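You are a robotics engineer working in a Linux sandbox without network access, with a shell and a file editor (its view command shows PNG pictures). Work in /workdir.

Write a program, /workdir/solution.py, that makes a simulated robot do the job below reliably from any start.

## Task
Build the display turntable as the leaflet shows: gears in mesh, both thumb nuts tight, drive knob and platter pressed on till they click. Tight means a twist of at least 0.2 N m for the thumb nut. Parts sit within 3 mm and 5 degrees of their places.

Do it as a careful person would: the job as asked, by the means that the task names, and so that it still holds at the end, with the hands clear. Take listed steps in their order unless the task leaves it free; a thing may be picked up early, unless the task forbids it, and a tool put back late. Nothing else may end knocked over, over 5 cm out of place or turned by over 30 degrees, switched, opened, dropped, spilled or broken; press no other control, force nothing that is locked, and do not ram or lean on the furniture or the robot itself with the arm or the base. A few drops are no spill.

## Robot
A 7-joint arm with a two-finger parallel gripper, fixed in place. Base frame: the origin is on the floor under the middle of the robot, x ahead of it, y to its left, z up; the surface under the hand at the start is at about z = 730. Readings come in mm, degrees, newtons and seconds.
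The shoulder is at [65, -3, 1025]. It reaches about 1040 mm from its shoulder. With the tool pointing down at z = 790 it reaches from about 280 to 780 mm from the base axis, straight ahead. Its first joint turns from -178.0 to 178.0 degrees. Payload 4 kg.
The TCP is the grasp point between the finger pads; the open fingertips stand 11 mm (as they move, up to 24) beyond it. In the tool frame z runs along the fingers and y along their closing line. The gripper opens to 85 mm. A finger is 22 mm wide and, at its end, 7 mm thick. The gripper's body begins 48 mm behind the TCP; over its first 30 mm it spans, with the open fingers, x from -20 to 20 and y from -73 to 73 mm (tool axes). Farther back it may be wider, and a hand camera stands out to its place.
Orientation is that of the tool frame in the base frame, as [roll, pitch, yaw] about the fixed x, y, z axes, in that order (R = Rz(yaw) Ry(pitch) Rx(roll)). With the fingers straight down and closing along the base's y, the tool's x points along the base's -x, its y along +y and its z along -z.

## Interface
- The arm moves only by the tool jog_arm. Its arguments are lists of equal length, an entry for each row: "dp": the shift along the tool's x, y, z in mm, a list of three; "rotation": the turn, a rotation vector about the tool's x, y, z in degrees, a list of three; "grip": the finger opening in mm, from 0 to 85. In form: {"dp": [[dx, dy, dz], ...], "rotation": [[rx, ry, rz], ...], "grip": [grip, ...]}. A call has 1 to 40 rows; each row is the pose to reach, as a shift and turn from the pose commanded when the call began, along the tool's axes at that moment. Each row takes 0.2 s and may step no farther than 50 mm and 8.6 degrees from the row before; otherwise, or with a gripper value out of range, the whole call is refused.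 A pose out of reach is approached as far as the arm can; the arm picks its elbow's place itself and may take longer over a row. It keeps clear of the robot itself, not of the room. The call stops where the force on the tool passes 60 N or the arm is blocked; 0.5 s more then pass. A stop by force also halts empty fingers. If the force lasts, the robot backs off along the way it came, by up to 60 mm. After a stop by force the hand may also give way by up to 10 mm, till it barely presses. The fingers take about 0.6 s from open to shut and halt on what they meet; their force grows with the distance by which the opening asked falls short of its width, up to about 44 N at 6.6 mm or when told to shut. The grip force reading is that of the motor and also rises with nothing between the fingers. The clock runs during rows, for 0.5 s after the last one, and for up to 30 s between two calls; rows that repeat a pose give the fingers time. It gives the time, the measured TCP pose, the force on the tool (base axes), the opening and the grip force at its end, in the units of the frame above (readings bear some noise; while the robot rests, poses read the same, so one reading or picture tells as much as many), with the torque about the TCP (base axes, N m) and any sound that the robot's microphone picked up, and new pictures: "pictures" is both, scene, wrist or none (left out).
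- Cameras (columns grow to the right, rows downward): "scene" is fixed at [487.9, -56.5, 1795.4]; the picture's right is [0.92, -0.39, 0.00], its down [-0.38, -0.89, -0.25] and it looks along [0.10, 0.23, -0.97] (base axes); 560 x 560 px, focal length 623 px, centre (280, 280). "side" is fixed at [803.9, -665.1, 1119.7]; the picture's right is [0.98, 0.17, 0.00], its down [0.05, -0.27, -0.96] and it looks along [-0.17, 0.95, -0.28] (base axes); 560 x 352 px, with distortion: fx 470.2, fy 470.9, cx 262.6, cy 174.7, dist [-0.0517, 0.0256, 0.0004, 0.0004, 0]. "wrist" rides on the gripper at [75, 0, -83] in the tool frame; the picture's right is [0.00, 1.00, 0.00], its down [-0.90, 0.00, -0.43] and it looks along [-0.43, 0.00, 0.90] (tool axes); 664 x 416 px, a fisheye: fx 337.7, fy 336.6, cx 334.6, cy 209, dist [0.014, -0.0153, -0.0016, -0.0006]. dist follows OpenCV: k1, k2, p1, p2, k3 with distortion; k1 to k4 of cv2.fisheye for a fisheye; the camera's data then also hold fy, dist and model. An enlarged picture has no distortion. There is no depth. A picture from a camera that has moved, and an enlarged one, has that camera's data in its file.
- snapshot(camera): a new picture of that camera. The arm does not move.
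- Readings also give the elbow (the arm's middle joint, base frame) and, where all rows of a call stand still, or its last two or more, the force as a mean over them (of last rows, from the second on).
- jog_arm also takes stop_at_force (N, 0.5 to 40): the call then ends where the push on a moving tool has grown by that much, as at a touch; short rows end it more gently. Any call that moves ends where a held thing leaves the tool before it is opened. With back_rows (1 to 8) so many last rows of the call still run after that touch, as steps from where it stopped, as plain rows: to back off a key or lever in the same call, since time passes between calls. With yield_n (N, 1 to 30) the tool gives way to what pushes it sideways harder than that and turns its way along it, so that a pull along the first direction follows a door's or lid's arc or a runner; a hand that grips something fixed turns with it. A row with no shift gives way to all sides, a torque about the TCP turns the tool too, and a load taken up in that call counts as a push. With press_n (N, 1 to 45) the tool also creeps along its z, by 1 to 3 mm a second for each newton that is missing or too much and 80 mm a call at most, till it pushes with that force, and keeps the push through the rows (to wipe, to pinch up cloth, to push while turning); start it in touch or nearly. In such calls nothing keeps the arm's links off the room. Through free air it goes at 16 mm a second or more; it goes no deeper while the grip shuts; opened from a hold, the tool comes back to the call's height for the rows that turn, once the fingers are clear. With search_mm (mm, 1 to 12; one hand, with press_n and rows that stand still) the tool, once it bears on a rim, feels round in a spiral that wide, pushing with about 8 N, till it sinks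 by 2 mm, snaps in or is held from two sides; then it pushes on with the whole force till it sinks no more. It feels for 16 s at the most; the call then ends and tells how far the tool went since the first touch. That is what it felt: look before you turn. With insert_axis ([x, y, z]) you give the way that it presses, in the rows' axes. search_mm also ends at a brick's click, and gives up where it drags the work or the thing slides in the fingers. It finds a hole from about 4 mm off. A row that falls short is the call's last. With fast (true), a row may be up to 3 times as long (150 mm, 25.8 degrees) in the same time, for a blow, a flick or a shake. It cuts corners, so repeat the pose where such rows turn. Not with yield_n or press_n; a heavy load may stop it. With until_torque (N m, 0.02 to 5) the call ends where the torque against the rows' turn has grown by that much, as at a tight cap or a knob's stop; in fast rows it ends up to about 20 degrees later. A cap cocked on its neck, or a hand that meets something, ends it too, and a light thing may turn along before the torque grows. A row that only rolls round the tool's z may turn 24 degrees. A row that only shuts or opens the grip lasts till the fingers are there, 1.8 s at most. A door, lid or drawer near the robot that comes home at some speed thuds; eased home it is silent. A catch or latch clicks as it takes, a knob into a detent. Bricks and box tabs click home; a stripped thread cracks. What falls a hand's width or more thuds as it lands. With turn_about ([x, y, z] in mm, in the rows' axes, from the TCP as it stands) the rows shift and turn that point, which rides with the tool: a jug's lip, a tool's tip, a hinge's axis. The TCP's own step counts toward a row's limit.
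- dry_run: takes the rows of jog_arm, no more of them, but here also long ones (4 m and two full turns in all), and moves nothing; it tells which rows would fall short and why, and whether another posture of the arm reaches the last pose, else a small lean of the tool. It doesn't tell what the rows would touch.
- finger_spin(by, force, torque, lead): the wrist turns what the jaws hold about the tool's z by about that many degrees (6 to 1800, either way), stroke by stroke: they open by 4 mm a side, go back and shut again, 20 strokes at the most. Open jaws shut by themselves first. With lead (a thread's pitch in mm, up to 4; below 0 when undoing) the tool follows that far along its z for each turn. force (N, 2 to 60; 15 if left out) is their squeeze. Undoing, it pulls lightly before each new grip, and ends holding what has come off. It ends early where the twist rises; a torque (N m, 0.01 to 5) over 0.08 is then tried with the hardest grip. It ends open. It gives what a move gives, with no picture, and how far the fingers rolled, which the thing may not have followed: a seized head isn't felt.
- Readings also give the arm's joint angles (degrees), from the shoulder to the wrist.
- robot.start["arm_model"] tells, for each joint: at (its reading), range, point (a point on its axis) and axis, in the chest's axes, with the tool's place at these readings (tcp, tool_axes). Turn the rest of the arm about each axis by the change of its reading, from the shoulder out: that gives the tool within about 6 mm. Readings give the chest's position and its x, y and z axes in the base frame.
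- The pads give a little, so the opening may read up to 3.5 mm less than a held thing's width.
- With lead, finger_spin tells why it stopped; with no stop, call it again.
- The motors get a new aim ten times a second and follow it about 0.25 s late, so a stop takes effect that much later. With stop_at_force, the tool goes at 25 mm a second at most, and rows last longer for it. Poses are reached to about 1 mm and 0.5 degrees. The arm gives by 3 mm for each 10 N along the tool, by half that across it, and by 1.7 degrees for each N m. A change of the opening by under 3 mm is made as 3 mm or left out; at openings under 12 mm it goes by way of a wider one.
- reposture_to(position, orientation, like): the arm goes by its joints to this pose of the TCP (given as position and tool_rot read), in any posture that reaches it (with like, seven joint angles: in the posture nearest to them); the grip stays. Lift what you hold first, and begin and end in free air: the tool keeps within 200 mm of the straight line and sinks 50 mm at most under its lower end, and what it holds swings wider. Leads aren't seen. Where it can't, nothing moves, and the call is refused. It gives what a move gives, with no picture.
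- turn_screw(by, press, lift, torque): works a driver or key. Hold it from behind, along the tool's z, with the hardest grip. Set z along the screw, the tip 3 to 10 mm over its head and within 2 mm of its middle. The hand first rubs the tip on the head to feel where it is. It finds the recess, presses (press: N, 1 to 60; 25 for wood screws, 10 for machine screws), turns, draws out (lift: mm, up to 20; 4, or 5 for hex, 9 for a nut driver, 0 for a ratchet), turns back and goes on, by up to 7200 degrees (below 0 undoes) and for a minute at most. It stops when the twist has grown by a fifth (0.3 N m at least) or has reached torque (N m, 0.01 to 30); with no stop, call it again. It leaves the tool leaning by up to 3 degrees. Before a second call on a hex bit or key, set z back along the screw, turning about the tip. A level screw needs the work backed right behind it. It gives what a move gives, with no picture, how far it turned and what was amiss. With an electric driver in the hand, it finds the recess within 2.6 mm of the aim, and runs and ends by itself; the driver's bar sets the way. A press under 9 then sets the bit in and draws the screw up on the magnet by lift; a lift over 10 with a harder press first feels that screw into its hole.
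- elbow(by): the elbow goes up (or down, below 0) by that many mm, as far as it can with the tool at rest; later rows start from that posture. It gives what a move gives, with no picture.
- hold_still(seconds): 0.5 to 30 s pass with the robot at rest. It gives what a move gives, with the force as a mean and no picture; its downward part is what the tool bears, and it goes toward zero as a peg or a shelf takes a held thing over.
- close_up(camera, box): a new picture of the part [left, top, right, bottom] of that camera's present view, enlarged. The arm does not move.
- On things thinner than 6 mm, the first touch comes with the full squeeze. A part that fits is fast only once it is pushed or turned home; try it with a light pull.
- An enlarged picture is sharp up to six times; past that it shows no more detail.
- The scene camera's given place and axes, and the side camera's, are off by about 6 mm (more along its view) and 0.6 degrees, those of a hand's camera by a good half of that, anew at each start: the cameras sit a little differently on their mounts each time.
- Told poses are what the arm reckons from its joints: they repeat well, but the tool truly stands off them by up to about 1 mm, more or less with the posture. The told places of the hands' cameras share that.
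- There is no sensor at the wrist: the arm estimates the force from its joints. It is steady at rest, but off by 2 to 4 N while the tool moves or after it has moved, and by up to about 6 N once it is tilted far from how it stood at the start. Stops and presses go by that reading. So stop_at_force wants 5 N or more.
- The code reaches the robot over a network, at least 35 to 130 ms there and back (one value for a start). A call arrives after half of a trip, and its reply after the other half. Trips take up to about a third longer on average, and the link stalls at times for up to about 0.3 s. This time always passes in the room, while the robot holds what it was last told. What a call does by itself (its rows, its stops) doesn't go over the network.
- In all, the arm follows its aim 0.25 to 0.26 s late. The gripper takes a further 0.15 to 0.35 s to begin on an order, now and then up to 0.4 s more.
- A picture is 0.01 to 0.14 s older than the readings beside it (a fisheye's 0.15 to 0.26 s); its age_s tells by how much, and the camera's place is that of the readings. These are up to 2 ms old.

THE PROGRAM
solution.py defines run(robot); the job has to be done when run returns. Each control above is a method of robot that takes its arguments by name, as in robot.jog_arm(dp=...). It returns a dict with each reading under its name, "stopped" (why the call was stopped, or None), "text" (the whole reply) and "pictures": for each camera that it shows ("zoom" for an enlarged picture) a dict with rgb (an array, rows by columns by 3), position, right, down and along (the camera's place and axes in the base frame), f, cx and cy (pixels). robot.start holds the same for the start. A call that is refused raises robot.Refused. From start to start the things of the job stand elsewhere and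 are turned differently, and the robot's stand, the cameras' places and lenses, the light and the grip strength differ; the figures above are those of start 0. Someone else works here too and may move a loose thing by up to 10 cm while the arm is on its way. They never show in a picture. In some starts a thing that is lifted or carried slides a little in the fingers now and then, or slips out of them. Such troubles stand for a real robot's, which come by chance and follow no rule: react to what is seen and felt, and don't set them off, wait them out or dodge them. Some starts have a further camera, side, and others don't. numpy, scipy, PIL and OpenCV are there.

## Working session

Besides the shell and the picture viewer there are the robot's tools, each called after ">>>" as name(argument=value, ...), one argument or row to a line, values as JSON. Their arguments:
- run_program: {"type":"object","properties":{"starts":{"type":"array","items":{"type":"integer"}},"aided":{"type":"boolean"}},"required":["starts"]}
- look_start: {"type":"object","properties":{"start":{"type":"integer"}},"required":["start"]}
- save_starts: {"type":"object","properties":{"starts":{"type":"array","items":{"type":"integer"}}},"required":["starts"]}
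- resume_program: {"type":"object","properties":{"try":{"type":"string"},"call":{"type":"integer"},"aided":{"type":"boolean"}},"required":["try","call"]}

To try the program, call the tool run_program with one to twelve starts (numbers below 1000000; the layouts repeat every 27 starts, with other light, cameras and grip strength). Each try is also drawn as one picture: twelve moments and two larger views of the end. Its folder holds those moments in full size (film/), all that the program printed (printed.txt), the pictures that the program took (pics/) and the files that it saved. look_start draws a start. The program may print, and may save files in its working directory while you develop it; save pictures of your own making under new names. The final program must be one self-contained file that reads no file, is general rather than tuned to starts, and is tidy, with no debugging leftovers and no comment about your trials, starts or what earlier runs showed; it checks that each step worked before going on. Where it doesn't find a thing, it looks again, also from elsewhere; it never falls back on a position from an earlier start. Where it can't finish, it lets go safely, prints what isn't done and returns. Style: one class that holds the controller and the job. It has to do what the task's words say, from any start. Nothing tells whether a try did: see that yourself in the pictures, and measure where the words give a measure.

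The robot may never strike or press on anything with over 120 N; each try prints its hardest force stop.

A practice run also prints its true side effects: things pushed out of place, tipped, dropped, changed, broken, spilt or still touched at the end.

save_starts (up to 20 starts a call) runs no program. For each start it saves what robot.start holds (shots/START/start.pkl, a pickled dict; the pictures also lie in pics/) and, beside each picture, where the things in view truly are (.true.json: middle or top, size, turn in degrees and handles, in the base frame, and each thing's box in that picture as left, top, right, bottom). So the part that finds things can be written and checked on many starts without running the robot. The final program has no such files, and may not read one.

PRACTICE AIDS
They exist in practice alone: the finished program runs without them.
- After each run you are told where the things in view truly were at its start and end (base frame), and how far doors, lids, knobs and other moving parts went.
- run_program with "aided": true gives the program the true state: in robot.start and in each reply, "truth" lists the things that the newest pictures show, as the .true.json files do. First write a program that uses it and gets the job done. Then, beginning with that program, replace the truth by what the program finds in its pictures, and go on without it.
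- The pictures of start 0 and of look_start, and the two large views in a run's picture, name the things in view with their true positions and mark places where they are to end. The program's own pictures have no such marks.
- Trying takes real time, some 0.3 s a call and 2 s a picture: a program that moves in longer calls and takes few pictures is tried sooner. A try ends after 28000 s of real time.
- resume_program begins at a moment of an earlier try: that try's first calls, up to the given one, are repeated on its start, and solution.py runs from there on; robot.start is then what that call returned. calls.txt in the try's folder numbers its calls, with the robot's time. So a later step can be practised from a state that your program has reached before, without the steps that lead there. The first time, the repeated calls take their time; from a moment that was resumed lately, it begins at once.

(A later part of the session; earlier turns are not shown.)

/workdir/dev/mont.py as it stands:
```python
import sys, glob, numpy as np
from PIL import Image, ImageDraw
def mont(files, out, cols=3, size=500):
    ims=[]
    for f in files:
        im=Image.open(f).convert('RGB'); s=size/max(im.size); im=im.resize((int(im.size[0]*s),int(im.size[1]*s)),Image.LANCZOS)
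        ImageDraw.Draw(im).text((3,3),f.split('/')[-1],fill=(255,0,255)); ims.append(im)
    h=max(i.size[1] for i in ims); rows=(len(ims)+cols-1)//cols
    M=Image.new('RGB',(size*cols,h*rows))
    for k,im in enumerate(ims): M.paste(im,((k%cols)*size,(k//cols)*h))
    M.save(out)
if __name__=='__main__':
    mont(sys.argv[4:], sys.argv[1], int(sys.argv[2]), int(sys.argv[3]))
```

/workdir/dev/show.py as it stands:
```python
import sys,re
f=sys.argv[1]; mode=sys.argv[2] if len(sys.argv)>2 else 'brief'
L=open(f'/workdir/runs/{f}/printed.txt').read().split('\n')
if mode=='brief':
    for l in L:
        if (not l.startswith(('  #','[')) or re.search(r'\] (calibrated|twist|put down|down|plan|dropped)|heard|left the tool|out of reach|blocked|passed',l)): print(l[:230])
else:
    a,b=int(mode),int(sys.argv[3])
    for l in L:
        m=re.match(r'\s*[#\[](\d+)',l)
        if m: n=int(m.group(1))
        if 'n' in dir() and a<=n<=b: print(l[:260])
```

>>> run_program(
  starts=[0,1,3,4],
)

```text
start 0: the program ran to its end; ended at 425 s after 261 calls; force stops 0; side effects: none; picture: runs/012_start0/film.png
truly, at the start (base frame, mm): turntable base middle [647.0, 270.0, 760.0], turned 150.0 degrees; red gear middle [456.0, 512.0, 754.0], turned 70.0 degrees; yellow gear middle [363.0, 398.0, 742.0], turned -141.0 degrees; white gear middle [487.0, 425.0, 754.0], turned -141.0 degrees; bridge bar middle [527.0, 237.0, 736.0], turned -45.0 degrees; spacer middle [290.0, 426.0, 743.0], turned -159.0 degrees; spacer middle [447.0, 372.0, 743.0], turned 82.0 degrees; model mount middle [721.0, 92.0, 765.0], turned 86.0 degrees; thumb nut middle [414.0, 263.0, 738.0], turned 11.0 degrees; thumb nut middle [641.0, 88.0, 738.0], turned -140.0 degrees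; drive knob middle [779.0, 5.0, 742.0], turned -111.0 degrees; platter middle [887.0, 126.0, 743.0], turned 170.0 degrees; yellow lead middle [227.0, 587.0, 732.0]; yellow plug middle [328.0, 660.0, 736.0], turned -45.0 degrees; yellow plug middle [299.0, 688.0, 736.0], turned -45.0 degrees; blue lead middle [152.0, 661.0, 732.0]
truly, at the end (base frame, mm): turntable base middle [647.0, 270.0, 760.0], turned 150.0 degrees; red gear middle [696.0, 242.0, 768.0], turned -7.0 degrees; yellow gear middle [665.0, 260.0, 756.0], turned -82.0 degrees; white gear middle [622.0, 285.0, 768.0], turned -125.0 degrees; bridge bar middle [647.0, 271.0, 771.0], turned 150.0 degrees; spacer middle [736.0, 218.0, 755.0], turned 154.0 degrees; spacer middle [558.0, 323.0, 755.0], turned 97.0 degrees; model mount middle [721.0, 92.0, 765.0], turned 86.0 degrees; thumb nut middle [736.0, 218.0, 790.0], turned -53.0 degrees; thumb nut middle [641.0, 88.0, 738.0], turned -140.0 degrees; drive knob middle [779.0, 5.0, 742.0], turned -111.0 degrees; platter middle [887.0, 126.0, 743.0], turned 170.0 degrees; leaflet middle [738.0, 448.0, 865.0], turned -45.0 degrees
ying again
  #237 jog_arm dp=3 grip=35.00 -> [642.7, 262.8, 941.8] F[-0.1, -1.8, -1.2] Tz0.07 w35.2 q[28, 51, 10, 46, -8, 84, 40] t393.6 
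  #238 jog_arm dp=8 grip=35.00 -> [714.3, 180.6, 833.4] F[1.0, -2.2, -0.3] Tz0.03 w35.2 q[18, 63, 9, 41, -8, 77, 49] t395.7 
[239] part thumb nut <(735.43 218.63 783.44 | yaw 150.41 tip 0.00 0.00) sup 0.97 n 101> [203.0, 171.0, 54.0] 0.97
[240] base <(645.84 269.74 732.21 | yaw 150.41 tip 0.00 0.00) sup 0.58 n 303>
  #241 jog_arm dp=8 grip=35.00 -> [642.8, 262.7, 941.8] F[2.2, -2.0, -0.8] Tz0.04 w35.2 q[28, 51, 11, 46, -9, 84, 40] t398.3 
[243] find base wrist <(646.67 270.65 732.21 | yaw 150.41 tip 0.00 0.00) sup 0.63 n 545>
the base has been moved; trying again
  #244 jog_arm dp=3 grip=35.00 -> [642.9, 262.7, 941.8] F[2.2, -2.0, -0.9] Tz0.04 w35.2 q[28, 51, 11, 46, -9, 84, 40] t401.2 
  #245 jog_arm dp=8 grip=35.00 -> [714.2, 180.9, 833.3] F[-0.5, -0.9, -1.2] Tz-0.01 w35.2 q[18, 63, 10, 41, -9, 77, 49] t403.4 
[246] part thumb nut <(735.32 218.78 783.48 | yaw 150.41 tip 0.00 0.00) sup 0.96 n 101> [214.0, 181.0, 58.0] 0.96
[247] base <(645.78 269.76 732.21 | yaw 150.41 tip 0.00 0.00) sup 0.57 n 303>
  #248 jog_arm dp=8 grip=35.00 -> [642.5, 262.2, 941.8] F[0.9, -1.1, -1.4] Tz0.01 w35.2 q[27, 51, 10, 46, -8, 84, 40] t406.1 
[250] find base wrist <(646.79 270.56 732.21 | yaw 150.40 tip 0.00 0.00) sup 0.60 n 545>
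[251] find base wrist <(671.18 256.87 732.21 | yaw -29.97 tip 0.00 0.00) sup 0.41 n 547>
  #252 jog_arm dp=14 grip=35.00 -> [652.4, 264.8, 941.7] F[0.0, -0.7, -1.5] Tz0.14 w35.2 q[23, 53, -3, 42, 2, 85, 106] t411.3 
[254] find base wrist <(646.70 270.99 732.21 | yaw 150.39 tip 0.00 0.00) sup 0.59 n 480>
[255] find base wrist <(671.03 257.08 732.21 | yaw -29.63 tip 0.00 0.00) sup 0.38 n 494>
  #256 jog_arm dp=24 grip=35.00 -> [638.1, 271.8, 942.0] F[0.1, -3.4, 0.2] Tz0.01 w35.2 q[34, 52, 24, 46, -19, 85, -26] t418.7 
[258] find base wrist <(646.82 270.49 732.21 | yaw 150.23 tip 0.00 0.00) sup 0.60 n 531>
the base has been moved; trying again
  #259 jog_arm dp=3 grip=35.00 -> [638.1, 271.9, 941.9] F[0.2, -3.5, 0.3] Tz0.01 w35.2 q[34, 52, 24, 46, -19, 85, -26] t421.6 
Stopped: giving up on the thumb nut.
  #260 jog_arm dp=1 grip=35.00 -> [638.1, 271.8, 941.9] F[0.2, -3.4, 0.2] Tz0.01 w35.2 q[34, 52, 24, 46, -19, 85, -26] t422.4 
  #261 jog_arm dp=9 grip=35.00 -> [518.4, 230.9, 933.2] F[0.9, -1.0, -1.8] Tz0.01 w35.2 q[36, 33, 15, 83, -9, 65, 12] t424.8 
Not done: thumb nut, thumb nut, drive knob, platter, model mount

start 1: the program ran to its end; ended at 484 s after 287 calls; force stops 0; side effects: none; picture: runs/012_start1/film.png
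truly, at the start (base frame, mm): turntable base middle [529.0, 418.0, 760.0], turned 134.0 degrees; red gear middle [208.0, 521.0, 754.0], turned 60.0 degrees; yellow gear middle [364.0, 698.0, 742.0], turned -113.0 degrees; white gear middle [366.0, 547.0, 754.0], turned 24.0 degrees; bridge bar middle [434.0, 352.0, 736.0], turned -40.0 degrees; spacer middle [304.0, 465.0, 743.0], turned -72.0 degrees; spacer middle [286.0, 564.0, 743.0], turned -30.0 degrees; model mount middle [665.0, 308.0, 765.0], turned 40.0 degrees; thumb nut middle [737.0, 294.0, 738.0], turned 176.0 degrees; thumb nut middle [537.0, 234.0, 738.0], turned 47.0 degrees; drive knob middle [619.0, 78.0, 742.0], turned -156.0 degrees; platter middle [630.0, 205.0, 743.0], turned -47.0 degrees; yellow lead middle [121.0, 694.0, 732.0]
truly, at the end (base frame, mm): turntable base middle [529.0, 418.0, 760.0], turned 134.0 degrees; red gear middle [568.0, 377.0, 768.0], turned -37.0 degrees; yellow gear middle [543.0, 403.0, 756.0], turned -178.0 degrees; white gear middle [509.0, 439.0, 768.0], turned 5.0 degrees; bridge bar middle [530.0, 418.0, 771.0], turned 134.0 degrees; spacer middle [599.0, 343.0, 755.0], turned -136.0 degrees; spacer middle [458.0, 493.0, 755.0], turned -55.0 degrees; model mount middle [665.0, 308.0, 765.0], turned 40.0 degrees; thumb nut middle [737.0, 294.0, 738.0], turned 176.0 degrees; thumb nut middle [600.0, 344.0, 790.0], turned 156.0 degrees; drive knob middle [619.0, 78.0, 742.0], turned -156.0 degrees; platter middle [630.0, 205.0, 743.0], turned -47.0 degrees; leaflet middle [632.0, 554.0, 865.0], turned -45.0 degrees
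p=35.00 -> [532.5, 411.3, 941.5] F[-0.9, -0.4, 0.4] Tz0.11 w35.2 q[39, 49, -5, 51, 4, 81, 71] t446.6 
[263] find base wrist <(528.76 418.09 732.05 | yaw 133.62 tip 0.00 0.00) sup 0.50 n 485>
[264] find base wrist <(548.04 397.85 732.05 | yaw -46.37 tip 0.00 0.00) sup 0.34 n 494>
  #265 jog_arm dp=24 grip=35.00 -> [520.9, 422.5, 941.2] F[0.5, -0.1, 0.7] Tz0.06 w35.2 q[52, 50, 24, 52, -18, 82, -59] t454.1 
[267] find base wrist <(529.12 417.62 732.05 | yaw 133.39 tip 0.00 0.00) sup 0.58 n 531>
[268] find base wrist <(548.42 397.45 732.05 | yaw -46.56 tip 0.00 0.00) sup 0.35 n 551>
the base is not to be seen; trying again
  #269 jog_arm dp=3 grip=35.00 -> [520.8, 422.5, 941.2] F[0.5, 0.0, 0.7] Tz0.07 w35.2 q[52, 50, 24, 52, -18, 82, -59] t457.4 
  #270 jog_arm dp=13 grip=35.00 -> [566.6, 312.0, 833.0] F[0.3, 0.5, 1.0] Tz0.16 w35.2 q[36, 50, 8, 70, -7, 61, 16] t460.6 
[271] part thumb nut <(599.34 343.45 783.42 | yaw 133.56 tip 0.00 0.00) sup 0.93 n 100> [230.0, 173.0, 55.0] 0.93
[272] base <(528.51 417.95 732.05 | yaw 133.54 tip 0.00 0.00) sup 0.52 n 308>
  #273 jog_arm dp=9 grip=35.00 -> [522.9, 411.5, 942.1] F[-0.5, 0.5, 0.7] Tz0.18 w35.2 q[45, 47, 8, 54, -6, 79, 5] t463.6 
[275] find base wrist <(529.21 417.91 732.05 | yaw 133.58 tip 0.00 0.00) sup 0.51 n 544>
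[276] find base wrist <(548.81 397.68 732.05 | yaw -46.60 tip 0.00 0.00) sup 0.29 n 546>
  #277 jog_arm dp=14 grip=35.00 -> [531.8, 410.9, 941.1] F[-0.2, 0.9, 0.2] Tz0.04 w35.2 q[39, 49, -6, 51, 4, 80, 71] t468.9 
[279] find base wrist <(529.10 417.99 732.05 | yaw 133.61 tip 0.00 0.00) sup 0.51 n 476>
[280] find base wrist <(548.31 397.70 732.05 | yaw -46.41 tip 0.00 0.00) sup 0.35 n 492>
  #281 jog_arm dp=24 grip=35.00 -> [521.7, 421.9, 941.5] F[-0.1, 0.0, 0.9] Tz0.12 w35.2 q[52, 49, 24, 52, -18, 82, -59] t476.4 
[283] find base wrist <(529.23 417.43 732.05 | yaw 133.36 tip 0.00 0.00) sup 0.57 n 528>
[284] find base wrist <(548.41 397.44 732.05 | yaw -46.57 tip 0.00 0.00) sup 0.35 n 549>
the base is not to be seen; trying again
  #285 jog_arm dp=3 grip=35.00 -> [521.7, 421.9, 941.6] F[-0.1, 0.0, 0.9] Tz0.11 w35.2 q[52, 49, 24, 52, -18, 82, -59] t479.6 
Stopped: giving up on the thumb nut.
  #286 jog_arm dp=1 grip=35.00 -> [521.7, 421.9, 941.6] F[-0.1, 0.0, 0.9] Tz0.12 w35.2 q[52, 49, 24, 52, -18, 82, -59] t480.3 
  #287 jog_arm dp=14 grip=35.00 -> [415.2, 337.1, 932.1] F[0.7, -0.3, 1.5] Tz0.12 w35.2 q[48, 30, 7, 88, -4, 62, 3] t483.7 
Not done: thumb nut, thumb nut, drive knob, platter, model mount

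start 3: the program ran to its end; ended at 90 s after 52 calls; force stops 0; side effects: none; picture: runs/012_start3/film.png
truly, at the start (base frame, mm): turntable base middle [595.0, 405.0, 760.0], turned -36.0 degrees; red gear middle [485.0, 664.0, 754.0], turned 180.0 degrees; yellow gear middle [345.0, 473.0, 742.0], turned 42.0 degrees; white gear middle [424.0, 333.0, 754.0], turned 64.0 degrees; bridge bar middle [527.0, 332.0, 736.0], turned -45.0 degrees; spacer middle [423.0, 487.0, 743.0], turned -68.0 degrees; spacer middle [378.0, 422.0, 743.0], turned -131.0 degrees; model mount middle [875.0, 305.0, 765.0], turned 152.0 degrees; thumb nut middle [559.0, 224.0, 738.0], turned 163.0 degrees; thumb nut middle [659.0, 231.0, 738.0], turned 45.0 degrees; drive knob middle [612.0, 171.0, 742.0], turned -83.0 degrees; platter middle [815.0, 205.0, 743.0], turned -137.0 degrees
truly, at the end (base frame, mm): turntable base middle [595.0, 405.0, 760.0], turned -36.0 degrees; red gear middle [485.0, 664.0, 754.0], turned 180.0 degrees; yellow gear middle [345.0, 473.0, 742.0], turned 42.0 degrees; white gear middle [424.0, 333.0, 754.0], turned 64.0 degrees; bridge bar middle [527.0, 332.0, 736.0], turned -45.0 degrees; spacer middle [423.0, 487.0, 743.0], turned -68.0 degrees; spacer middle [378.0, 422.0, 743.0], turned -131.0 degrees; model mount middle [875.0, 305.0, 765.0], turned 152.0 degrees; thumb nut middle [559.0, 224.0, 738.0], turned 163.0 degrees; thumb nut middle [659.0, 231.0, 738.0], turned 45.0 degrees; drive knob middle [612.0, 171.0, 742.0], turned -83.0 degrees; platter middle [815.0, 205.0, 743.0], turned -137.0 degrees; leaflet middle [726.0, 529.0, 865.0], turned -44.0 degrees
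45.00 tip 0.00 0.00) sup 0.83 n 112> 0.83
[28] part spacer <(378.75 422.26 731.51 | yaw -45.00 tip 0.00 0.00) sup 1.00 n 112> [117.0, 102.0, 88.0] 1.00
  #29 jog_arm dp=10 grip=85.00 -> [384.9, 483.3, 911.9] F[0.3, -0.7, -0.2] Tz-0.11 w85.0 q[53, 44, -5, 67, 4, 70, -2] t48.0 
[30] candidate yellow gear <(345.35 474.08 736.82 | yaw -45.00 tip 1.33 1.38) sup 0.62 n 133> 0.97
[31] part yellow gear <(344.35 472.68 732.11 | yaw -45.00 tip 0.00 0.00) sup 0.92 n 133> [255.0, 249.0, 136.0] 1.00
  #32 jog_arm dp=16 grip=85.00 -> [703.8, 166.8, 912.1] F[0.2, -0.3, -0.2] Tz-0.04 w85.0 q[16, 57, 4, 39, -4, 84, 2] t55.3 
[33] candidate platter <(815.00 204.36 731.94 | yaw -45.00 tip 0.00 0.00) sup 0.70 n 183> 0.70
[34] part platter <(815.54 204.25 731.57 | yaw -45.00 tip 0.00 0.00) sup 0.96 n 280> [89.0, 78.0, 67.0] 0.96
  #35 jog_arm dp=18 grip=85.00 -> [459.2, 623.7, 894.5] F[0.4, 1.1, 0.0] Tz-0.04 w85.0 q[56, 53, -2, 55, 3, 53, -2] t62.6 
[36] candidate red gear <(485.06 663.86 731.94 | yaw -45.00 tip 0.00 0.00) sup 0.58 n 173> 0.82
[37] part red gear <(485.09 663.81 732.04 | yaw -45.00 tip 0.00 0.00) sup 0.95 n 173> [157.0, 73.0, 58.0] 1.00
  #38 jog_arm dp=18 grip=85.00 -> [813.6, 246.3, 880.2] F[-0.3, 1.1, 0.6] Tz-0.14 w85.0 q[19, 55, 2, 56, -3, 38, 2] t69.2 
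[39] candidate model mount <(875.58 304.80 732.06 | yaw -45.00 tip 0.00 0.00) sup 0.76 n 158> 0.76
[40] part model mount <(875.46 304.87 732.21 | yaw -45.00 tip 0.00 0.00) sup 0.91 n 158> [215.0, 187.0, 160.0] 0.91
  #41 jog_arm dp=4 grip=85.00 -> [812.6, 246.0, 880.3] F[-0.3, 1.1, 0.4] Tz-0.1 w85.0 q[19, 55, 2, 57, -3, 38, 2] t71.9 
  #43 jog_arm dp=8 grip=85.00 -> [704.5, 167.5, 912.7] F[0.4, -0.4, -0.6] Tz0.01 w85.0 q[15, 57, 4, 38, -3, 85, 1] t75.0 
  #45 jog_arm dp=10 grip=85.00 -> [500.6, 282.6, 911.4] F[0.0, -0.1, 0.2] Tz-0.1 w85.0 q[32, 36, 0, 82, 0, 62, 0] t78.5 
  #47 jog_arm dp=10 grip=85.00 -> [386.1, 484.6, 910.7] F[0.2, 0.4, -1.2] Tz-0.04 w85.0 q[53, 44, -7, 67, 5, 70, -3] t82.1 
  #49 jog_arm dp=8 grip=85.00 -> [459.8, 622.9, 896.0] F[0.2, 0.9, -0.5] Tz-0.16 w85.0 q[55, 53, -6, 54, 6, 53, -4] t85.2 
Stopped: lost white gear.
  #51 jog_arm dp=1 grip=85.00 -> [459.7, 622.8, 896.0] F[0.2, 0.9, -0.5] Tz-0.18 w85.0 q[55, 53, -6, 54, 6, 53, -4] t86.9 
  #52 jog_arm dp=13 grip=85.00 -> [521.8, 298.6, 931.9] F[-0.4, 0.2, -1.5] Tz-0.08 w85.0 q[31, 38, -3, 74, 2, 68, 2] t90.1 
Not done: white gear, yellow gear, red gear, spacer, spacer, bridge bar, thumb nut, thumb nut, drive knob, platter, model mount

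start 4: the program ran to its end; ended at 384 s after 237 calls; force stops 0; side effects: none; picture: runs/012_start4/film.png
truly, at the start (base frame, mm): turntable base middle [516.0, 141.0, 760.0], turned -85.0 degrees; red gear middle [436.0, 382.0, 754.0], turned 170.0 degrees; yellow gear middle [377.0, 494.0, 741.0], turned -52.0 degrees; white gear middle [572.0, 405.0, 754.0], turned -67.0 degrees; bridge bar middle [384.0, 172.0, 736.0], turned 79.0 degrees; spacer middle [342.0, 401.0, 743.0], turned 50.0 degrees; spacer middle [486.0, 431.0, 743.0], turned -116.0 degrees; model mount middle [500.0, -167.0, 765.0], turned 159.0 degrees; thumb nut middle [617.0, -192.0, 738.0], turned 152.0 degrees; thumb nut middle [682.0, -142.0, 738.0], turned 156.0 degrees; drive knob middle [406.0, -81.0, 742.0], turned -129.0 degrees; platter middle [510.0, -72.0, 743.0], turned -87.0 degrees; leaflet middle [688.0, 112.0, 865.0], turned -91.0 degrees; yellow lead middle [425.0, 605.0, 732.0]
truly, at the end (base frame, mm): turntable base middle [516.0, 141.0, 760.0], turned -85.0 degrees; red gear middle [511.0, 198.0, 768.0], turned 66.0 degrees; yellow gear middle [514.0, 162.0, 756.0], turned -53.0 degrees; white gear middle [519.0, 112.0, 768.0], turned -100.0 degrees; bridge bar middle [516.0, 141.0, 771.0], turned -85.0 degrees; spacer middle [507.0, 244.0, 755.0], turned -45.0 degrees; spacer middle [525.0, 38.0, 755.0], turned -156.0 degrees; model mount middle [500.0, -167.0, 765.0], turned 159.0 degrees; thumb nut middle [507.0, 244.0, 790.0], turned 175.0 degrees; thumb nut middle [682.0, -142.0, 738.0], turned 156.0 degrees; drive knob middle [406.0, -81.0, 742.0], turned -129.0 degrees; platter middle [510.0, -72.0, 743.0], turned -87.0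 degrees; leaflet middle [688.0, 112.0, 865.0], turned -91.0 degrees
] Tz0.11 w35.7 q[18, 27, 1, 91, -1, 62, -12] t357.7 
  #215 jog_arm dp=8 grip=35.00 -> [463.2, 239.9, 832.1] F[-0.6, -0.2, -3.8] Tz-0.01 w35.7 q[31, 36, 0, 99, 0, 45, -26] t359.8 
[216] part thumb nut <(507.13 244.11 782.64 | yaw -85.17 tip 0.00 0.00) sup 0.95 n 102> [232.0, 182.0, 67.0] 0.95
[217] base <(515.97 141.55 731.46 | yaw -85.16 tip 0.00 0.00) sup 0.55 n 309>
  #218 jog_arm dp=8 grip=35.00 -> [508.0, 140.3, 940.3] F[-0.8, 1.0, -1.6] Tz0.03 w35.7 q[18, 27, 1, 91, 0, 62, -12] t362.4 
[220] find base wrist <(515.98 141.17 731.46 | yaw -85.18 tip 0.00 0.00) sup 0.65 n 545>
the base has been moved; trying again
  #221 jog_arm dp=3 grip=35.00 -> [507.9, 140.3, 940.3] F[-0.7, 1.1, -1.6] Tz0.04 w35.7 q[18, 27, 1, 91, 0, 62, -12] t365.3 
  #222 jog_arm dp=8 grip=35.00 -> [463.2, 240.0, 831.9] F[-0.6, -0.4, -1.7] Tz-0.07 w35.7 q[31, 36, 0, 99, 0, 45, -26] t367.4 
[223] part thumb nut <(506.72 244.09 782.62 | yaw -85.18 tip 0.00 0.00) sup 0.94 n 102> [227.0, 178.0, 65.0] 0.94
[224] base <(515.70 141.43 731.46 | yaw -85.17 tip 0.00 0.00) sup 0.55 n 308>
  #225 jog_arm dp=9 grip=35.00 -> [506.8, 141.3, 941.6] F[0.7, -0.3, -3.0] Tz0.08 w35.7 q[18, 27, 0, 91, 0, 62, -12] t370.4 
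[227] find base wrist <(515.93 141.48 731.46 | yaw -85.17 tip 0.00 0.00) sup 0.65 n 545>
the base has been moved; trying again
  #228 jog_arm dp=3 grip=35.00 -> [506.8, 141.3, 941.5] F[0.7, -0.3, -3.0] Tz0.07 w35.7 q[18, 27, 0, 91, 0, 62, -12] t373.4 
  #229 jog_arm dp=8 grip=35.00 -> [462.3, 239.0, 831.5] F[-0.8, -1.1, -0.8] Tz-0.06 w35.7 q[31, 36, 0, 99, 1, 45, -26] t375.5 
[230] part thumb nut <(506.86 244.15 782.73 | yaw -85.17 tip 0.00 0.00) sup 0.94 n 101> [244.0, 195.0, 75.0] 0.94
[231] base <(515.67 141.62 731.46 | yaw -85.16 tip 0.00 0.00) sup 0.55 n 306>
  #232 jog_arm dp=9 grip=35.00 -> [507.6, 140.9, 941.7] F[0.0, -1.0, -2.5] Tz-0.15 w35.7 q[17, 27, 0, 91, 0, 62, -12] t378.4 
[234] find base wrist <(516.06 141.44 731.46 | yaw -85.15 tip 0.00 0.00) sup 0.64 n 545>
the base has been moved; trying again
  #235 jog_arm dp=3 grip=35.00 -> [507.6, 140.9, 941.7] F[0.0, -1.1, -2.6] Tz-0.15 w35.7 q[17, 27, 0, 91, 0, 62, -12] t381.3 
Stopped: giving up on the thumb nut.
  #236 jog_arm dp=1 grip=35.00 -> [507.6, 140.9, 941.7] F[0.1, -1.0, -2.5] Tz-0.15 w35.7 q[17, 27, 0, 91, 0, 62, -12] t382.1 
  #237 jog_arm dp=7 grip=35.00 -> [380.1, 146.1, 930.6] F[-0.8, -0.5, -2.6] Tz-0.19 w35.7 q[21, 14, -4, 113, 2, 52, -10] t384.0 
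Not done: thumb nut, thumb nut, drive knob, platter, model mount
```

```bash
cd /workdir; python3 dev/show.py 012_start3 18 30 | cut -c1-170; python3 dev/show.py 012_start0 125 186 | cut -c1-200; ls runs/012_start3/pics | grep wrist.png
```

```text
[18] calibration view -100 0 <(591.40 403.53 730.56 | yaw -36.42 tip 0.42 0.07) sup 0.96 n 369>
[18] calibrated (-1.95 -0.39 -2.01 | yaw -0.16 tip -0.34 -0.19) [0.19, -0.34, -0.16] (595.34 404.73 731.85 | yaw -36.45 tip 0.00 0.00) 0.27
  #19 jog_arm dp=19 grip=85.00 -> [598.0, 412.3, 925.9] F[0.4, 1.4, 0.9] Tz-0.06 w85.0 q[36, 42, -3, 70, 2, 48, 7] t37.2 
[20] leaflet <(659.45 459.29 731.85 | yaw -44.63 tip 0.00 0.00) sup 0.54 n 56>
  #21 jog_arm dp=8 grip=85.00 -> [501.0, 283.5, 912.8] F[1.1, -0.4, -0.5] Tz-0.06 w85.0 q[34, 36, 2, 82, -1, 63, 1] t39.7 
[22] candidate bridge bar <(527.62 331.54 732.14 | yaw -45.30 tip 0.00 0.00) sup 0.83 n 184> 0.68
[23] part bridge bar <(527.79 331.42 731.98 | yaw -45.35 tip 0.00 0.00) sup 0.98 n 184> [242.0, 177.0, 113.0] 0.96
[23] candidate drive knob <(611.30 170.17 731.83 | yaw -45.00 tip 0.00 0.00) sup 0.85 n 156> 0.85
[24] part drive knob <(611.27 169.82 731.82 | yaw -45.00 tip 0.00 0.00) sup 0.87 n 156> [92.0, 111.0, 156.0] 0.87
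[24] candidate thumb nut <(559.41 223.85 731.97 | yaw -45.00 tip 0.00 0.00) sup 0.70 n 106> 0.70
[25] part thumb nut <(558.98 223.46 732.11 | yaw -45.00 tip 0.00 0.00) sup 0.96 n 106> [242.0, 170.0, 47.0] 0.96
[25] candidate thumb nut <(658.05 229.83 731.98 | yaw -45.00 tip 0.00 0.00) sup 0.74 n 107> 0.74
[26] part thumb nut <(658.12 229.74 732.20 | yaw -45.00 tip 0.00 0.00) sup 0.94 n 107> [255.0, 201.0, 70.0] 0.94
[26] candidate spacer <(424.72 486.44 731.71 | yaw -45.00 tip 0.00 0.00) sup 0.79 n 112> 0.79
[27] part spacer <(424.45 486.81 731.37 | yaw -45.00 tip 0.00 0.00) sup 0.97 n 112> [102.0, 89.0, 77.0] 0.97
[27] candidate spacer <(379.32 422.28 731.72 | yaw -45.00 tip 0.00 0.00) sup 0.83 n 112> 0.83
[28] part spacer <(378.75 422.26 731.51 | yaw -45.00 tip 0.00 0.00) sup 1.00 n 112> [117.0, 102.0, 88.0] 1.00
  #29 jog_arm dp=10 grip=85.00 -> [384.9, 483.3, 911.9] F[0.3, -0.7, -0.2] Tz-0.11 w85.0 q[53, 44, -5, 67, 4, 70, -2] t48.0 
[30] candidate yellow gear <(345.35 474.08 736.82 | yaw -45.00 tip 1.33 1.38) sup 0.62 n 133> 0.97
  #125 jog_arm dp=5 grip=27.00 -> [737.0, 217.7, 834.3] F[0.5, -2.4, 0.6] Tz0.08 w26.9 q[19, 71, 10, 22, -10, 87, -1] t223.6 
  #126 jog_arm dp=10 grip=27.00 -> [713.5, 179.1, 834.4] F[-0.6, -3.1, 0.1] Tz0.02 w26.9 q[17, 62, 5, 42, -4, 76, 47] t226.1 
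[127] part spacer <(735.62 218.64 744.20 | yaw 150.20 tip 0.00 0.00) sup 0.96 n 95> [76.0, 81.0, 77.0] 0.96
[127] plan spacer (445.09 371.45 732.10 | yaw -45.00 tip 0.00 0.00) 43.94 0 16.63 34
  #128 jog_arm dp=13 grip=34.00 -> [444.7, 372.2, 840.7] F[-0.7, -1.0, -0.5] Tz0.08 w33.7 q[49, 42, 9, 85, -8, 54, 6] t229.6 
[129] part spacer <(446.91 372.38 732.34 | yaw -45.00 tip 0.00 0.00) sup 0.98 n 111> [75.0, 79.0, 75.0] 0.98
  #131 jog_arm dp=3 grip=34.00 -> [446.8, 371.9, 792.3] F[0.3, -0.7, 0.0] Tz0.12 w33.7 q[48, 47, 8, 86, -8, 48, 7] t234.2 
  #132 jog_arm dp=10 grip=34.00 stop_at_force=9 -> [447.9, 372.4, 760.1] F[-1.0, -0.6, -0.5] Tz0.12 w33.7 q[48, 50, 8, 87, -9, 44, 7] t236.7 
  #133 jog_arm dp=3 grip=0.00 -> [447.9, 372.4, 760.1] F[-0.9, -0.8, -0.5] Tz0.11 w17.7 q[48, 50, 8, 87, -9, 44, 7] t238.3 
  #134 jog_arm dp=9 grip=0.00 -> [446.9, 372.4, 840.2] F[-1.8, -1.0, -1.5] Tz0.01 w17.7 q[48, 42, 8, 84, -7, 54, 6] t240.6 
[135] held spacer <(446.55 371.87 812.59 | yaw -45.00 tip 0.00 -0.00) sup 0.90 n 67> (-0.52 0.24 27.61 | yaw 89.00 tip 0.20 0.20) (-0.63 0.00 27.76 | yaw 89.00 tip 0.20 0.20)
  #136 jog_arm dp=11 grip=0.00 -> [529.7, 274.1, 837.5] F[-1.7, -1.4, 0.9] Tz-0.08 w17.7 q[33, 44, 4, 82, -4, 55, 33] t243.5 
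[137] held spacer <(529.22 273.89 809.93 | yaw -28.60 tip -0.09 0.05) sup 0.90 n 68> (-0.32 -0.26 27.57 | yaw 89.00 tip 0.20 0.20) (-0.52 0.24 27.61 | yaw 89.00 tip 0.20 0.20)
[138] base <(646.73 271.82 732.21 | yaw 150.19 tip 0.00 0.00) sup 0.82 n 226>
  #139 jog_arm dp=3 grip=0.00 -> [558.1, 323.5, 829.1] F[-0.8, -2.3, -0.6] Tz0.07 w17.7 q[35, 50, 4, 70, -4, 60, 30] t245.2 
  #140 jog_arm dp=4 grip=0.00 -> [558.2, 323.6, 822.3] F[-0.4, -2.1, -1.1] Tz0.17 w17.7 q[35, 50, 4, 70, -4, 60, 30] t246.6 
[141] held spacer <(557.83 323.39 794.73 | yaw -28.60 tip -0.09 0.05) sup 0.88 n 67> (-0.27 -0.17 27.57 | yaw 89.00 tip 0.20 0.20) (-0.32 -0.26 27.57 | yaw 89.00 tip 0.20 0.20)
[141] hover (102.77 -0.55 62.53 | yaw -178.79 tip 0.10 0.00)
  #142 jog_arm dp=3 grip=0.00 -> [558.2, 323.6, 822.3] F[-0.4, -2.1, -1.1] Tz0.17 w17.7 q[35, 50, 4, 70, -4, 60, 30] t247.8 
  #143 jog_arm dp=38 grip=0.00 stop_at_force=9 -> [558.6, 323.7, 771.8] F[-0.2, -1.8, 4.3] Tz0.05 w17.7 q[35, 54, 4, 72, -4, 54, 30] t256.0 
[143] down (102.43 -0.83 12.03 | yaw -178.79 tip 0.20 0.00)
  #144 jog_arm dp=2 grip=0.00 -> [558.6, 323.7, 771.8] F[-0.3, -1.0, 1.9] Tz0.04 w17.7 q[35, 55, 4, 72, -4, 54, 30] t256.9 
  #145 jog_arm dp=3 grip=27.00 -> [558.6, 323.7, 771.8] F[0.2, -0.3, -0.6] Tz0.03 w27.5 q[35, 55, 4, 72, -4, 54, 30] t258.5 
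  #146 jog_arm dp=5 grip=27.00 -> [559.4, 324.0, 833.7] F[-0.3, -0.9, -1.1] Tz0.12 w27.5 q[35, 50, 4, 69, -3, 61, 30] t260.2 
  #147 jog_arm dp=5 grip=27.00 -> [535.4, 284.0, 833.7] F[1.2, -1.9, -1.2] Tz0.02 w27.5 q[33, 45, 4, 80, -4, 55, 33] t261.7 
[148] part spacer <(557.64 323.51 744.21 | yaw 150.19 tip 0.00 0.00) sup 0.87 n 95> [91.0, 96.0, 90.0] 0.87
[148] plan bridge bar (526.40 236.98 732.32 | yaw -44.34 tip 0.00 0.00) -44.34 0 11.30 48
  #149 jog_arm dp=18 grip=48.00 -> [527.4, 237.1, 837.3] F[-0.3, -3.5, -0.4] Tz0.0 w48.5 q[45, 44, 32, 88, -26, 56, -50] t266.2 
[150] part bridge bar <(526.37 236.47 732.24 | yaw -44.31 tip 0.00 0.00) sup 1.00 n 184> [198.0, 172.0, 120.0] 1.00
  #152 jog_arm dp=3 grip=48.00 -> [525.6, 236.2, 788.9] F[-0.3, -1.6, -0.9] Tz0.13 w48.5 q[44, 48, 29, 90, -28, 50, -48] t271.8 
  #153 jog_arm dp=10 grip=48.00 stop_at_force=9 -> [525.7, 236.2, 757.3] F[0.3, -1.3, -2.1] Tz0.19 w48.5 q[43, 51, 27, 91, -30, 46, -47] t274.4 
  #154 jog_arm dp=3 grip=0.00 -> [526.1, 236.7, 757.7] F[0.0, -1.3, -0.6] Tz0.21 w32.0 q[43, 51, 28, 91, -30, 46, -47] t275.9 
  #155 jog_arm dp=9 grip=0.00 -> [526.1, 236.3, 837.5] F[0.0, -2.7, -2.1] Tz0.09 w32.0 q[45, 44, 31, 88, -25, 56, -51] t278.3 
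[156] held bridge bar <(526.00 235.64 811.91 | yaw -43.98 tip -0.07 -0.07) sup 0.99 n 118> (0.39 0.50 25.59 | yaw -0.32 tip 0.00 -0.20) (0.36 0.00 25.46 | yaw 0.01 tip 0.00 -0.20)
  #157 jog_arm dp=31 grip=0.00 -> [619.4, 223.3, 835.4] F[-1.9, -1.5, -0.8] Tz0.09 w32.0 q[13, 52, -18, 67, 16, 63, 118] t285.1 
[158] held bridge bar <(618.87 223.75 809.92 | yaw 150.00 tip 0.10 0.17) sup 1.00 n 117> (0.69 0.12 25.48 | yaw -0.30 tip 0.00 -0.20) (0.39 0.50 25.59 | yaw -0.32 tip 0.00 -0.20)
[159] base <(646.42 271.29 732.21 | yaw 150.10 tip 0.00 0.00) sup 0.82 n 484>
  #160 jog_arm dp=3 grip=0.00 -> [645.7, 270.6, 826.5] F[-2.4, -2.9, 0.8] Tz0.06 w32.0 q[18, 59, -18, 54, 16, 70, 117] t286.6 
  #161 jog_arm dp=4 grip=0.00 -> [646.6, 270.7, 820.8] F[-1.4, -1.6, 1.3] Tz0.09 w32.0 q[18, 59, -18, 54, 16, 69, 116] t287.9 
[162] held bridge bar <(645.96 270.86 795.40 | yaw 150.02 tip 0.10 0.17) sup 0.96 n 117> (0.63 -0.19 25.40 | yaw -0.32 tip 0.00 -0.20) (0.69 0.12 25.48 | yaw -0.30 tip 0.00 -0.20)
[162] hover (0.19 0.61 63.20 | yaw -0.07 tip -0.00 -0.20)
  #163 jog_arm dp=3 grip=0.00 -> [646.8, 271.5, 820.6] F[-1.4, -1.9, 0.6] Tz0.05 w32.0 q[18, 59, -18, 54, 16, 69, 116] t289.2 
  #164 jog_arm dp=23 grip=0.00 stop_at_force=9 -> [646.8, 271.4, 801.9] F[-0.9, -2.8, 0.1] Tz0.13 w32.0 q[18, 60, -18, 55, 17, 67, 116] t293.6 ['stopped in row 19: the force on the tool changed by as 
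[164] down (0.41 -0.10 44.30 | yaw -0.07 tip -0.10 -0.20)
  #165 jog_arm dp=3 grip=0.00 -> [646.8, 271.1, 804.5] F[-0.2, -2.5, -0.9] Tz0.03 w32.0 q[18, 60, -18, 55, 17, 67, 116] t294.7 
  #166 jog_arm dp=12 grip=0.00 stop_at_force=9 -> [647.4, 270.8, 797.3] F[-0.5, -2.9, 0.4] Tz0.07 w32.0 q[18, 60, -18, 56, 17, 65, 116] t297.4 ['stopped in row 11: the force on the tool changed by as 
[166] down (-0.72 -0.01 39.69 | yaw 0.03 tip 0.60 0.10)
  #167 jog_arm dp=3 grip=0.00 -> [647.5, 271.1, 800.2] F[-0.9, -2.4, -1.1] Tz0.01 w32.0 q[18, 60, -18, 55, 17, 66, 116] t298.5 
  #168 jog_arm dp=9 grip=0.00 stop_at_force=9 -> [647.0, 271.1, 797.2] F[0.0, -3.5, 0.3] Tz-0.02 w32.0 q[18, 60, -18, 56, 17, 66, 116] t300.6 ['stopped in row 8: the force on the tool changed by as mu
[168] down (-0.14 -0.02 39.59 | yaw -0.07 tip 0.40 -0.00)
  #169 jog_arm dp=3 grip=0.00 -> [647.0, 270.9, 800.0] F[0.6, -3.0, -1.5] Tz-0.03 w32.0 q[18, 60, -18, 55, 17, 66, 116] t301.8 
  #170 jog_arm dp=9 grip=0.00 stop_at_force=9 -> [647.3, 271.1, 797.2] F[0.4, -3.4, -1.5] Tz-0.06 w32.0 q[18, 61, -18, 56, 17, 66, 116] t303.9 ['stopped in row 8: the force on the tool changed by as m
[170] down (-0.35 -0.13 39.59 | yaw -0.07 tip 0.30 -0.10)
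  #171 jog_arm dp=3 grip=0.00 -> [647.5, 271.0, 800.2] F[0.2, -3.7, -2.2] Tz-0.08 w32.0 q[18, 60, -18, 56, 17, 66, 116] t305.1 
  #172 jog_arm dp=9 grip=0.00 stop_at_force=9 -> [647.3, 270.7, 796.9] F[-0.1, -3.3, -1.1] Tz-0.05 w32.0 q[18, 61, -18, 56, 17, 66, 116] t307.1 ['stopped in row 8: the force on the tool changed by as 
[172] down (-0.55 0.22 39.29 | yaw -0.07 tip 0.30 -0.10)
  #173 jog_arm dp=3 grip=0.00 -> [647.5, 271.3, 799.9] F[-0.7, -5.0, -2.4] Tz0.0 w32.0 q[18, 60, -18, 55, 17, 66, 116] t308.3 
  #174 jog_arm dp=9 grip=0.00 stop_at_force=9 -> [647.4, 271.1, 797.5] F[0.5, -2.8, -0.9] Tz-0.04 w32.0 q[18, 60, -18, 56, 17, 66, 116] t310.5 ['stopped in row 8: the force on the tool changed by as m
[174] down (-0.49 -0.18 39.89 | yaw -0.07 tip 0.40 -0.10)
  #175 jog_arm dp=3 grip=0.00 -> [647.3, 270.9, 799.8] F[0.3, -2.1, -2.2] Tz0.05 w32.0 q[18, 61, -18, 55, 17, 66, 116] t311.6 
  #176 jog_arm dp=9 grip=0.00 stop_at_force=9 -> [647.4, 271.1, 797.8] F[-0.9, -2.2, 0.3] Tz0.09 w32.0 q[18, 61, -18, 55, 17, 66, 116] t313.6 ['stopped in row 7: the force on the tool changed by as mu
[176] down (-0.40 -0.13 40.19 | yaw -0.07 tip 0.20 -0.20)
  #177 jog_arm dp=3 grip=0.00 -> [647.0, 270.8, 800.5] F[0.4, -0.6, -1.4] Tz0.11 w32.0 q[17, 60, -18, 56, 17, 66, 116] t314.8 
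  #178 jog_arm dp=10 grip=0.00 stop_at_force=9 -> [647.2, 270.8, 792.5] F[-0.8, -1.3, 6.0] Tz0.03 w32.0 q[17, 61, -18, 55, 17, 66, 116] t317.3 
[178] down (0.02 0.00 34.90 | yaw -0.07 tip -0.70 0.30)
  #179 jog_arm dp=2 grip=0.00 -> [647.2, 270.8, 792.5] F[-0.3, -0.8, 3.5] Tz0.05 w32.0 q[17, 61, -18, 55, 17, 66, 116] t318.3 
  #180 jog_arm dp=3 grip=41.00 -> [646.8, 270.8, 791.9] F[-0.5, -1.0, 0.8] Tz0.05 w40.8 q[17, 61, -19, 56, 17, 65, 116] t319.8 
  #181 jog_arm dp=3 grip=41.00 -> [646.8, 271.3, 831.8] F[0.1, -1.3, -2.7] Tz0.02 w40.8 q[17, 58, -19, 54, 16, 70, 117] t321.0 
  #182 jog_arm dp=16 grip=41.00 -> [623.7, 232.2, 831.9] F[-1.3, -1.3, 0.9] Tz0.14 w40.8 q[22, 52, 0, 66, -1, 62, 38] t324.7 
[183] part bridge bar <(646.54 271.56 767.24 | yaw 150.23 tip 0.00 0.00) sup 0.94 n 149> [200.0, 172.0, 114.0] 0.88
[183] plan thumb nut (413.63 261.45 732.24 | yaw -45.00 tip 0.00 0.00) 36.45 0 39.49 42
  #184 jog_arm dp=11 grip=42.00 -> [413.3, 261.0, 838.9] F[-0.4, -1.0, -1.1] Tz0.03 w40.8 q[41, 32, 7, 105, -5, 43, 5] t327.8 
[185] part thumb nut <(414.10 262.74 732.21 | yaw -45.00 tip 0.00 0.00) sup 0.95 n 105> [232.0, 200.0, 70.0] 0.95
000_wrist.png
025_wrist.png
028_wrist.png
037_wrist.png
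041_wrist.png
045_wrist.png
049_wrist.png
052_wrist.png
055_wrist.png
057_wrist.png
060_wrist.png
062_wrist.png
```

```bash
cd /workdir; python3 dev/show.py 012_start1 | grep -E "down|plan|calibrated"| cut -c1-150; python3 dev/show.py 012_start4 | grep -E "down|plan|calibrated"| cut -c1-150; python3 dev/mont.py pics/m.png 2 800 runs/012_start3/pics/025_wrist.png runs/012_start3/pics/037_wrist.png
```

```text
[18] calibrated (0.28 2.99 2.35 | yaw 0.26 tip -0.17 -0.10) [0.1, -0.17, 0.26] (528.72 417.92 732.05 | yaw 133.63 tip 0.00 0.00) 0.16
[41] plan white gear (366.17 546.79 731.95 | yaw -50.82 tip 0.00 0.00) 60.74 0 40.92 34
[57] down (29.31 -0.58 13.87 | yaw 158.39 tip 0.10 0.00)
[62] plan yellow gear (364.16 697.45 732.18 | yaw -45.86 tip 0.00 0.00) 66.43 12 27.99 34
[72] put down (359.56 562.98 731.85 | yaw -50.35 tip -0.05 -0.09)
[75] plan yellow gear (359.56 562.98 731.85 | yaw -50.35 tip -0.05 -0.09) 61.97 0 36.61 34
[91] down (-22.04 -0.20 18.83 | yaw 88.54 tip 0.16 -0.15)
[93] down (-21.92 -0.35 14.63 | yaw 95.34 tip -0.09 0.18)
[98] plan red gear (208.38 520.34 732.30 | yaw -30.21 tip 0.00 0.00) 74.07 0 46.12 34
[114] down (-56.66 0.19 13.70 | yaw 99.52 tip -0.22 0.01)
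[119] plan spacer (303.58 464.68 731.62 | yaw -45.00 tip 0.00 0.00) 62.32 0 27.77 34
[135] down (-102.65 -0.03 11.86 | yaw 117.80 tip -0.07 0.07)
[140] plan spacer (283.77 562.25 731.30 | yaw -45.03 tip 4.41 3.69) 68.29 0 36.87 34
[156] down (103.04 0.21 11.73 | yaw 156.86 tip -0.00 0.10)
[161] plan bridge bar (434.01 351.45 732.02 | yaw -39.59 tip 0.00 0.00) -39.59 0 34.52 48
[177] down (0.24 -0.22 39.29 | yaw 0.19 tip 0.10 0.00)
[179] down (0.19 -0.08 39.39 | yaw 0.19 tip 0.20 0.00)
[181] down (-0.53 -0.20 34.98 | yaw -0.11 tip -0.40 -0.10)
[186] plan thumb nut (536.27 233.39 732.28 | yaw -45.00 tip 0.00 0.00) 26.09 0 17.83 42
[234] down (-103.36 0.27 50.99 | yaw -71.16 tip 0.11 0.05)
[18] calibrated (-1.58 -1.21 -1.71 | yaw 0.33 tip 0.00 0.03) [-0.03, 0.0, 0.33] (516.17 141.29 731.46 | yaw -85.07 tip 0.00 0.00) 0.15
[41] plan white gear (572.06 406.31 731.56 | yaw -82.54 tip 0.00 0.00) 38.43 0 43.93 34
[57] down (28.93 0.07 14.04 | yaw -30.77 tip -0.20 0.10)
[62] plan yellow gear (376.88 494.49 730.89 | yaw -97.01 tip -0.00 2.83) 57.35 0 44.03 34
[78] down (-21.44 -0.14 14.36 | yaw -10.37 tip 0.10 0.24)
[83] plan red gear (435.75 382.49 731.51 | yaw -99.59 tip 0.00 0.00) 45.51 0 45.92 34
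[99] down (-57.21 0.24 13.80 | yaw -117.55 tip -0.09 -0.05)
[104] plan spacer (341.25 401.46 731.36 | yaw -90.00 tip 0.00 0.00) 54.99 0 39.77 34
[120] down (-103.27 0.61 12.12 | yaw -99.59 tip 0.07 0.07)
[125] plan spacer (485.46 431.48 731.45 | yaw -90.00 tip 0.00 0.00) 45.40 0 39.87 34
[141] down (103.31 0.15 12.44 | yaw -45.58 tip -0.00 -0.20)
[146] plan bridge bar (384.03 171.91 731.68 | yaw 79.15 tip 0.00 0.00) 79.15 0 39.14 48
[162] down (-0.21 0.17 35.32 | yaw -0.06 tip 0.10 0.13)
[167] plan thumb nut (617.87 -191.72 731.49 | yaw -90.00 tip 0.00 0.00) -18.97 0 28.87 42
[183] down (-103.28 -0.11 51.54 | yaw 18.82 tip 0.10 0.00)
```

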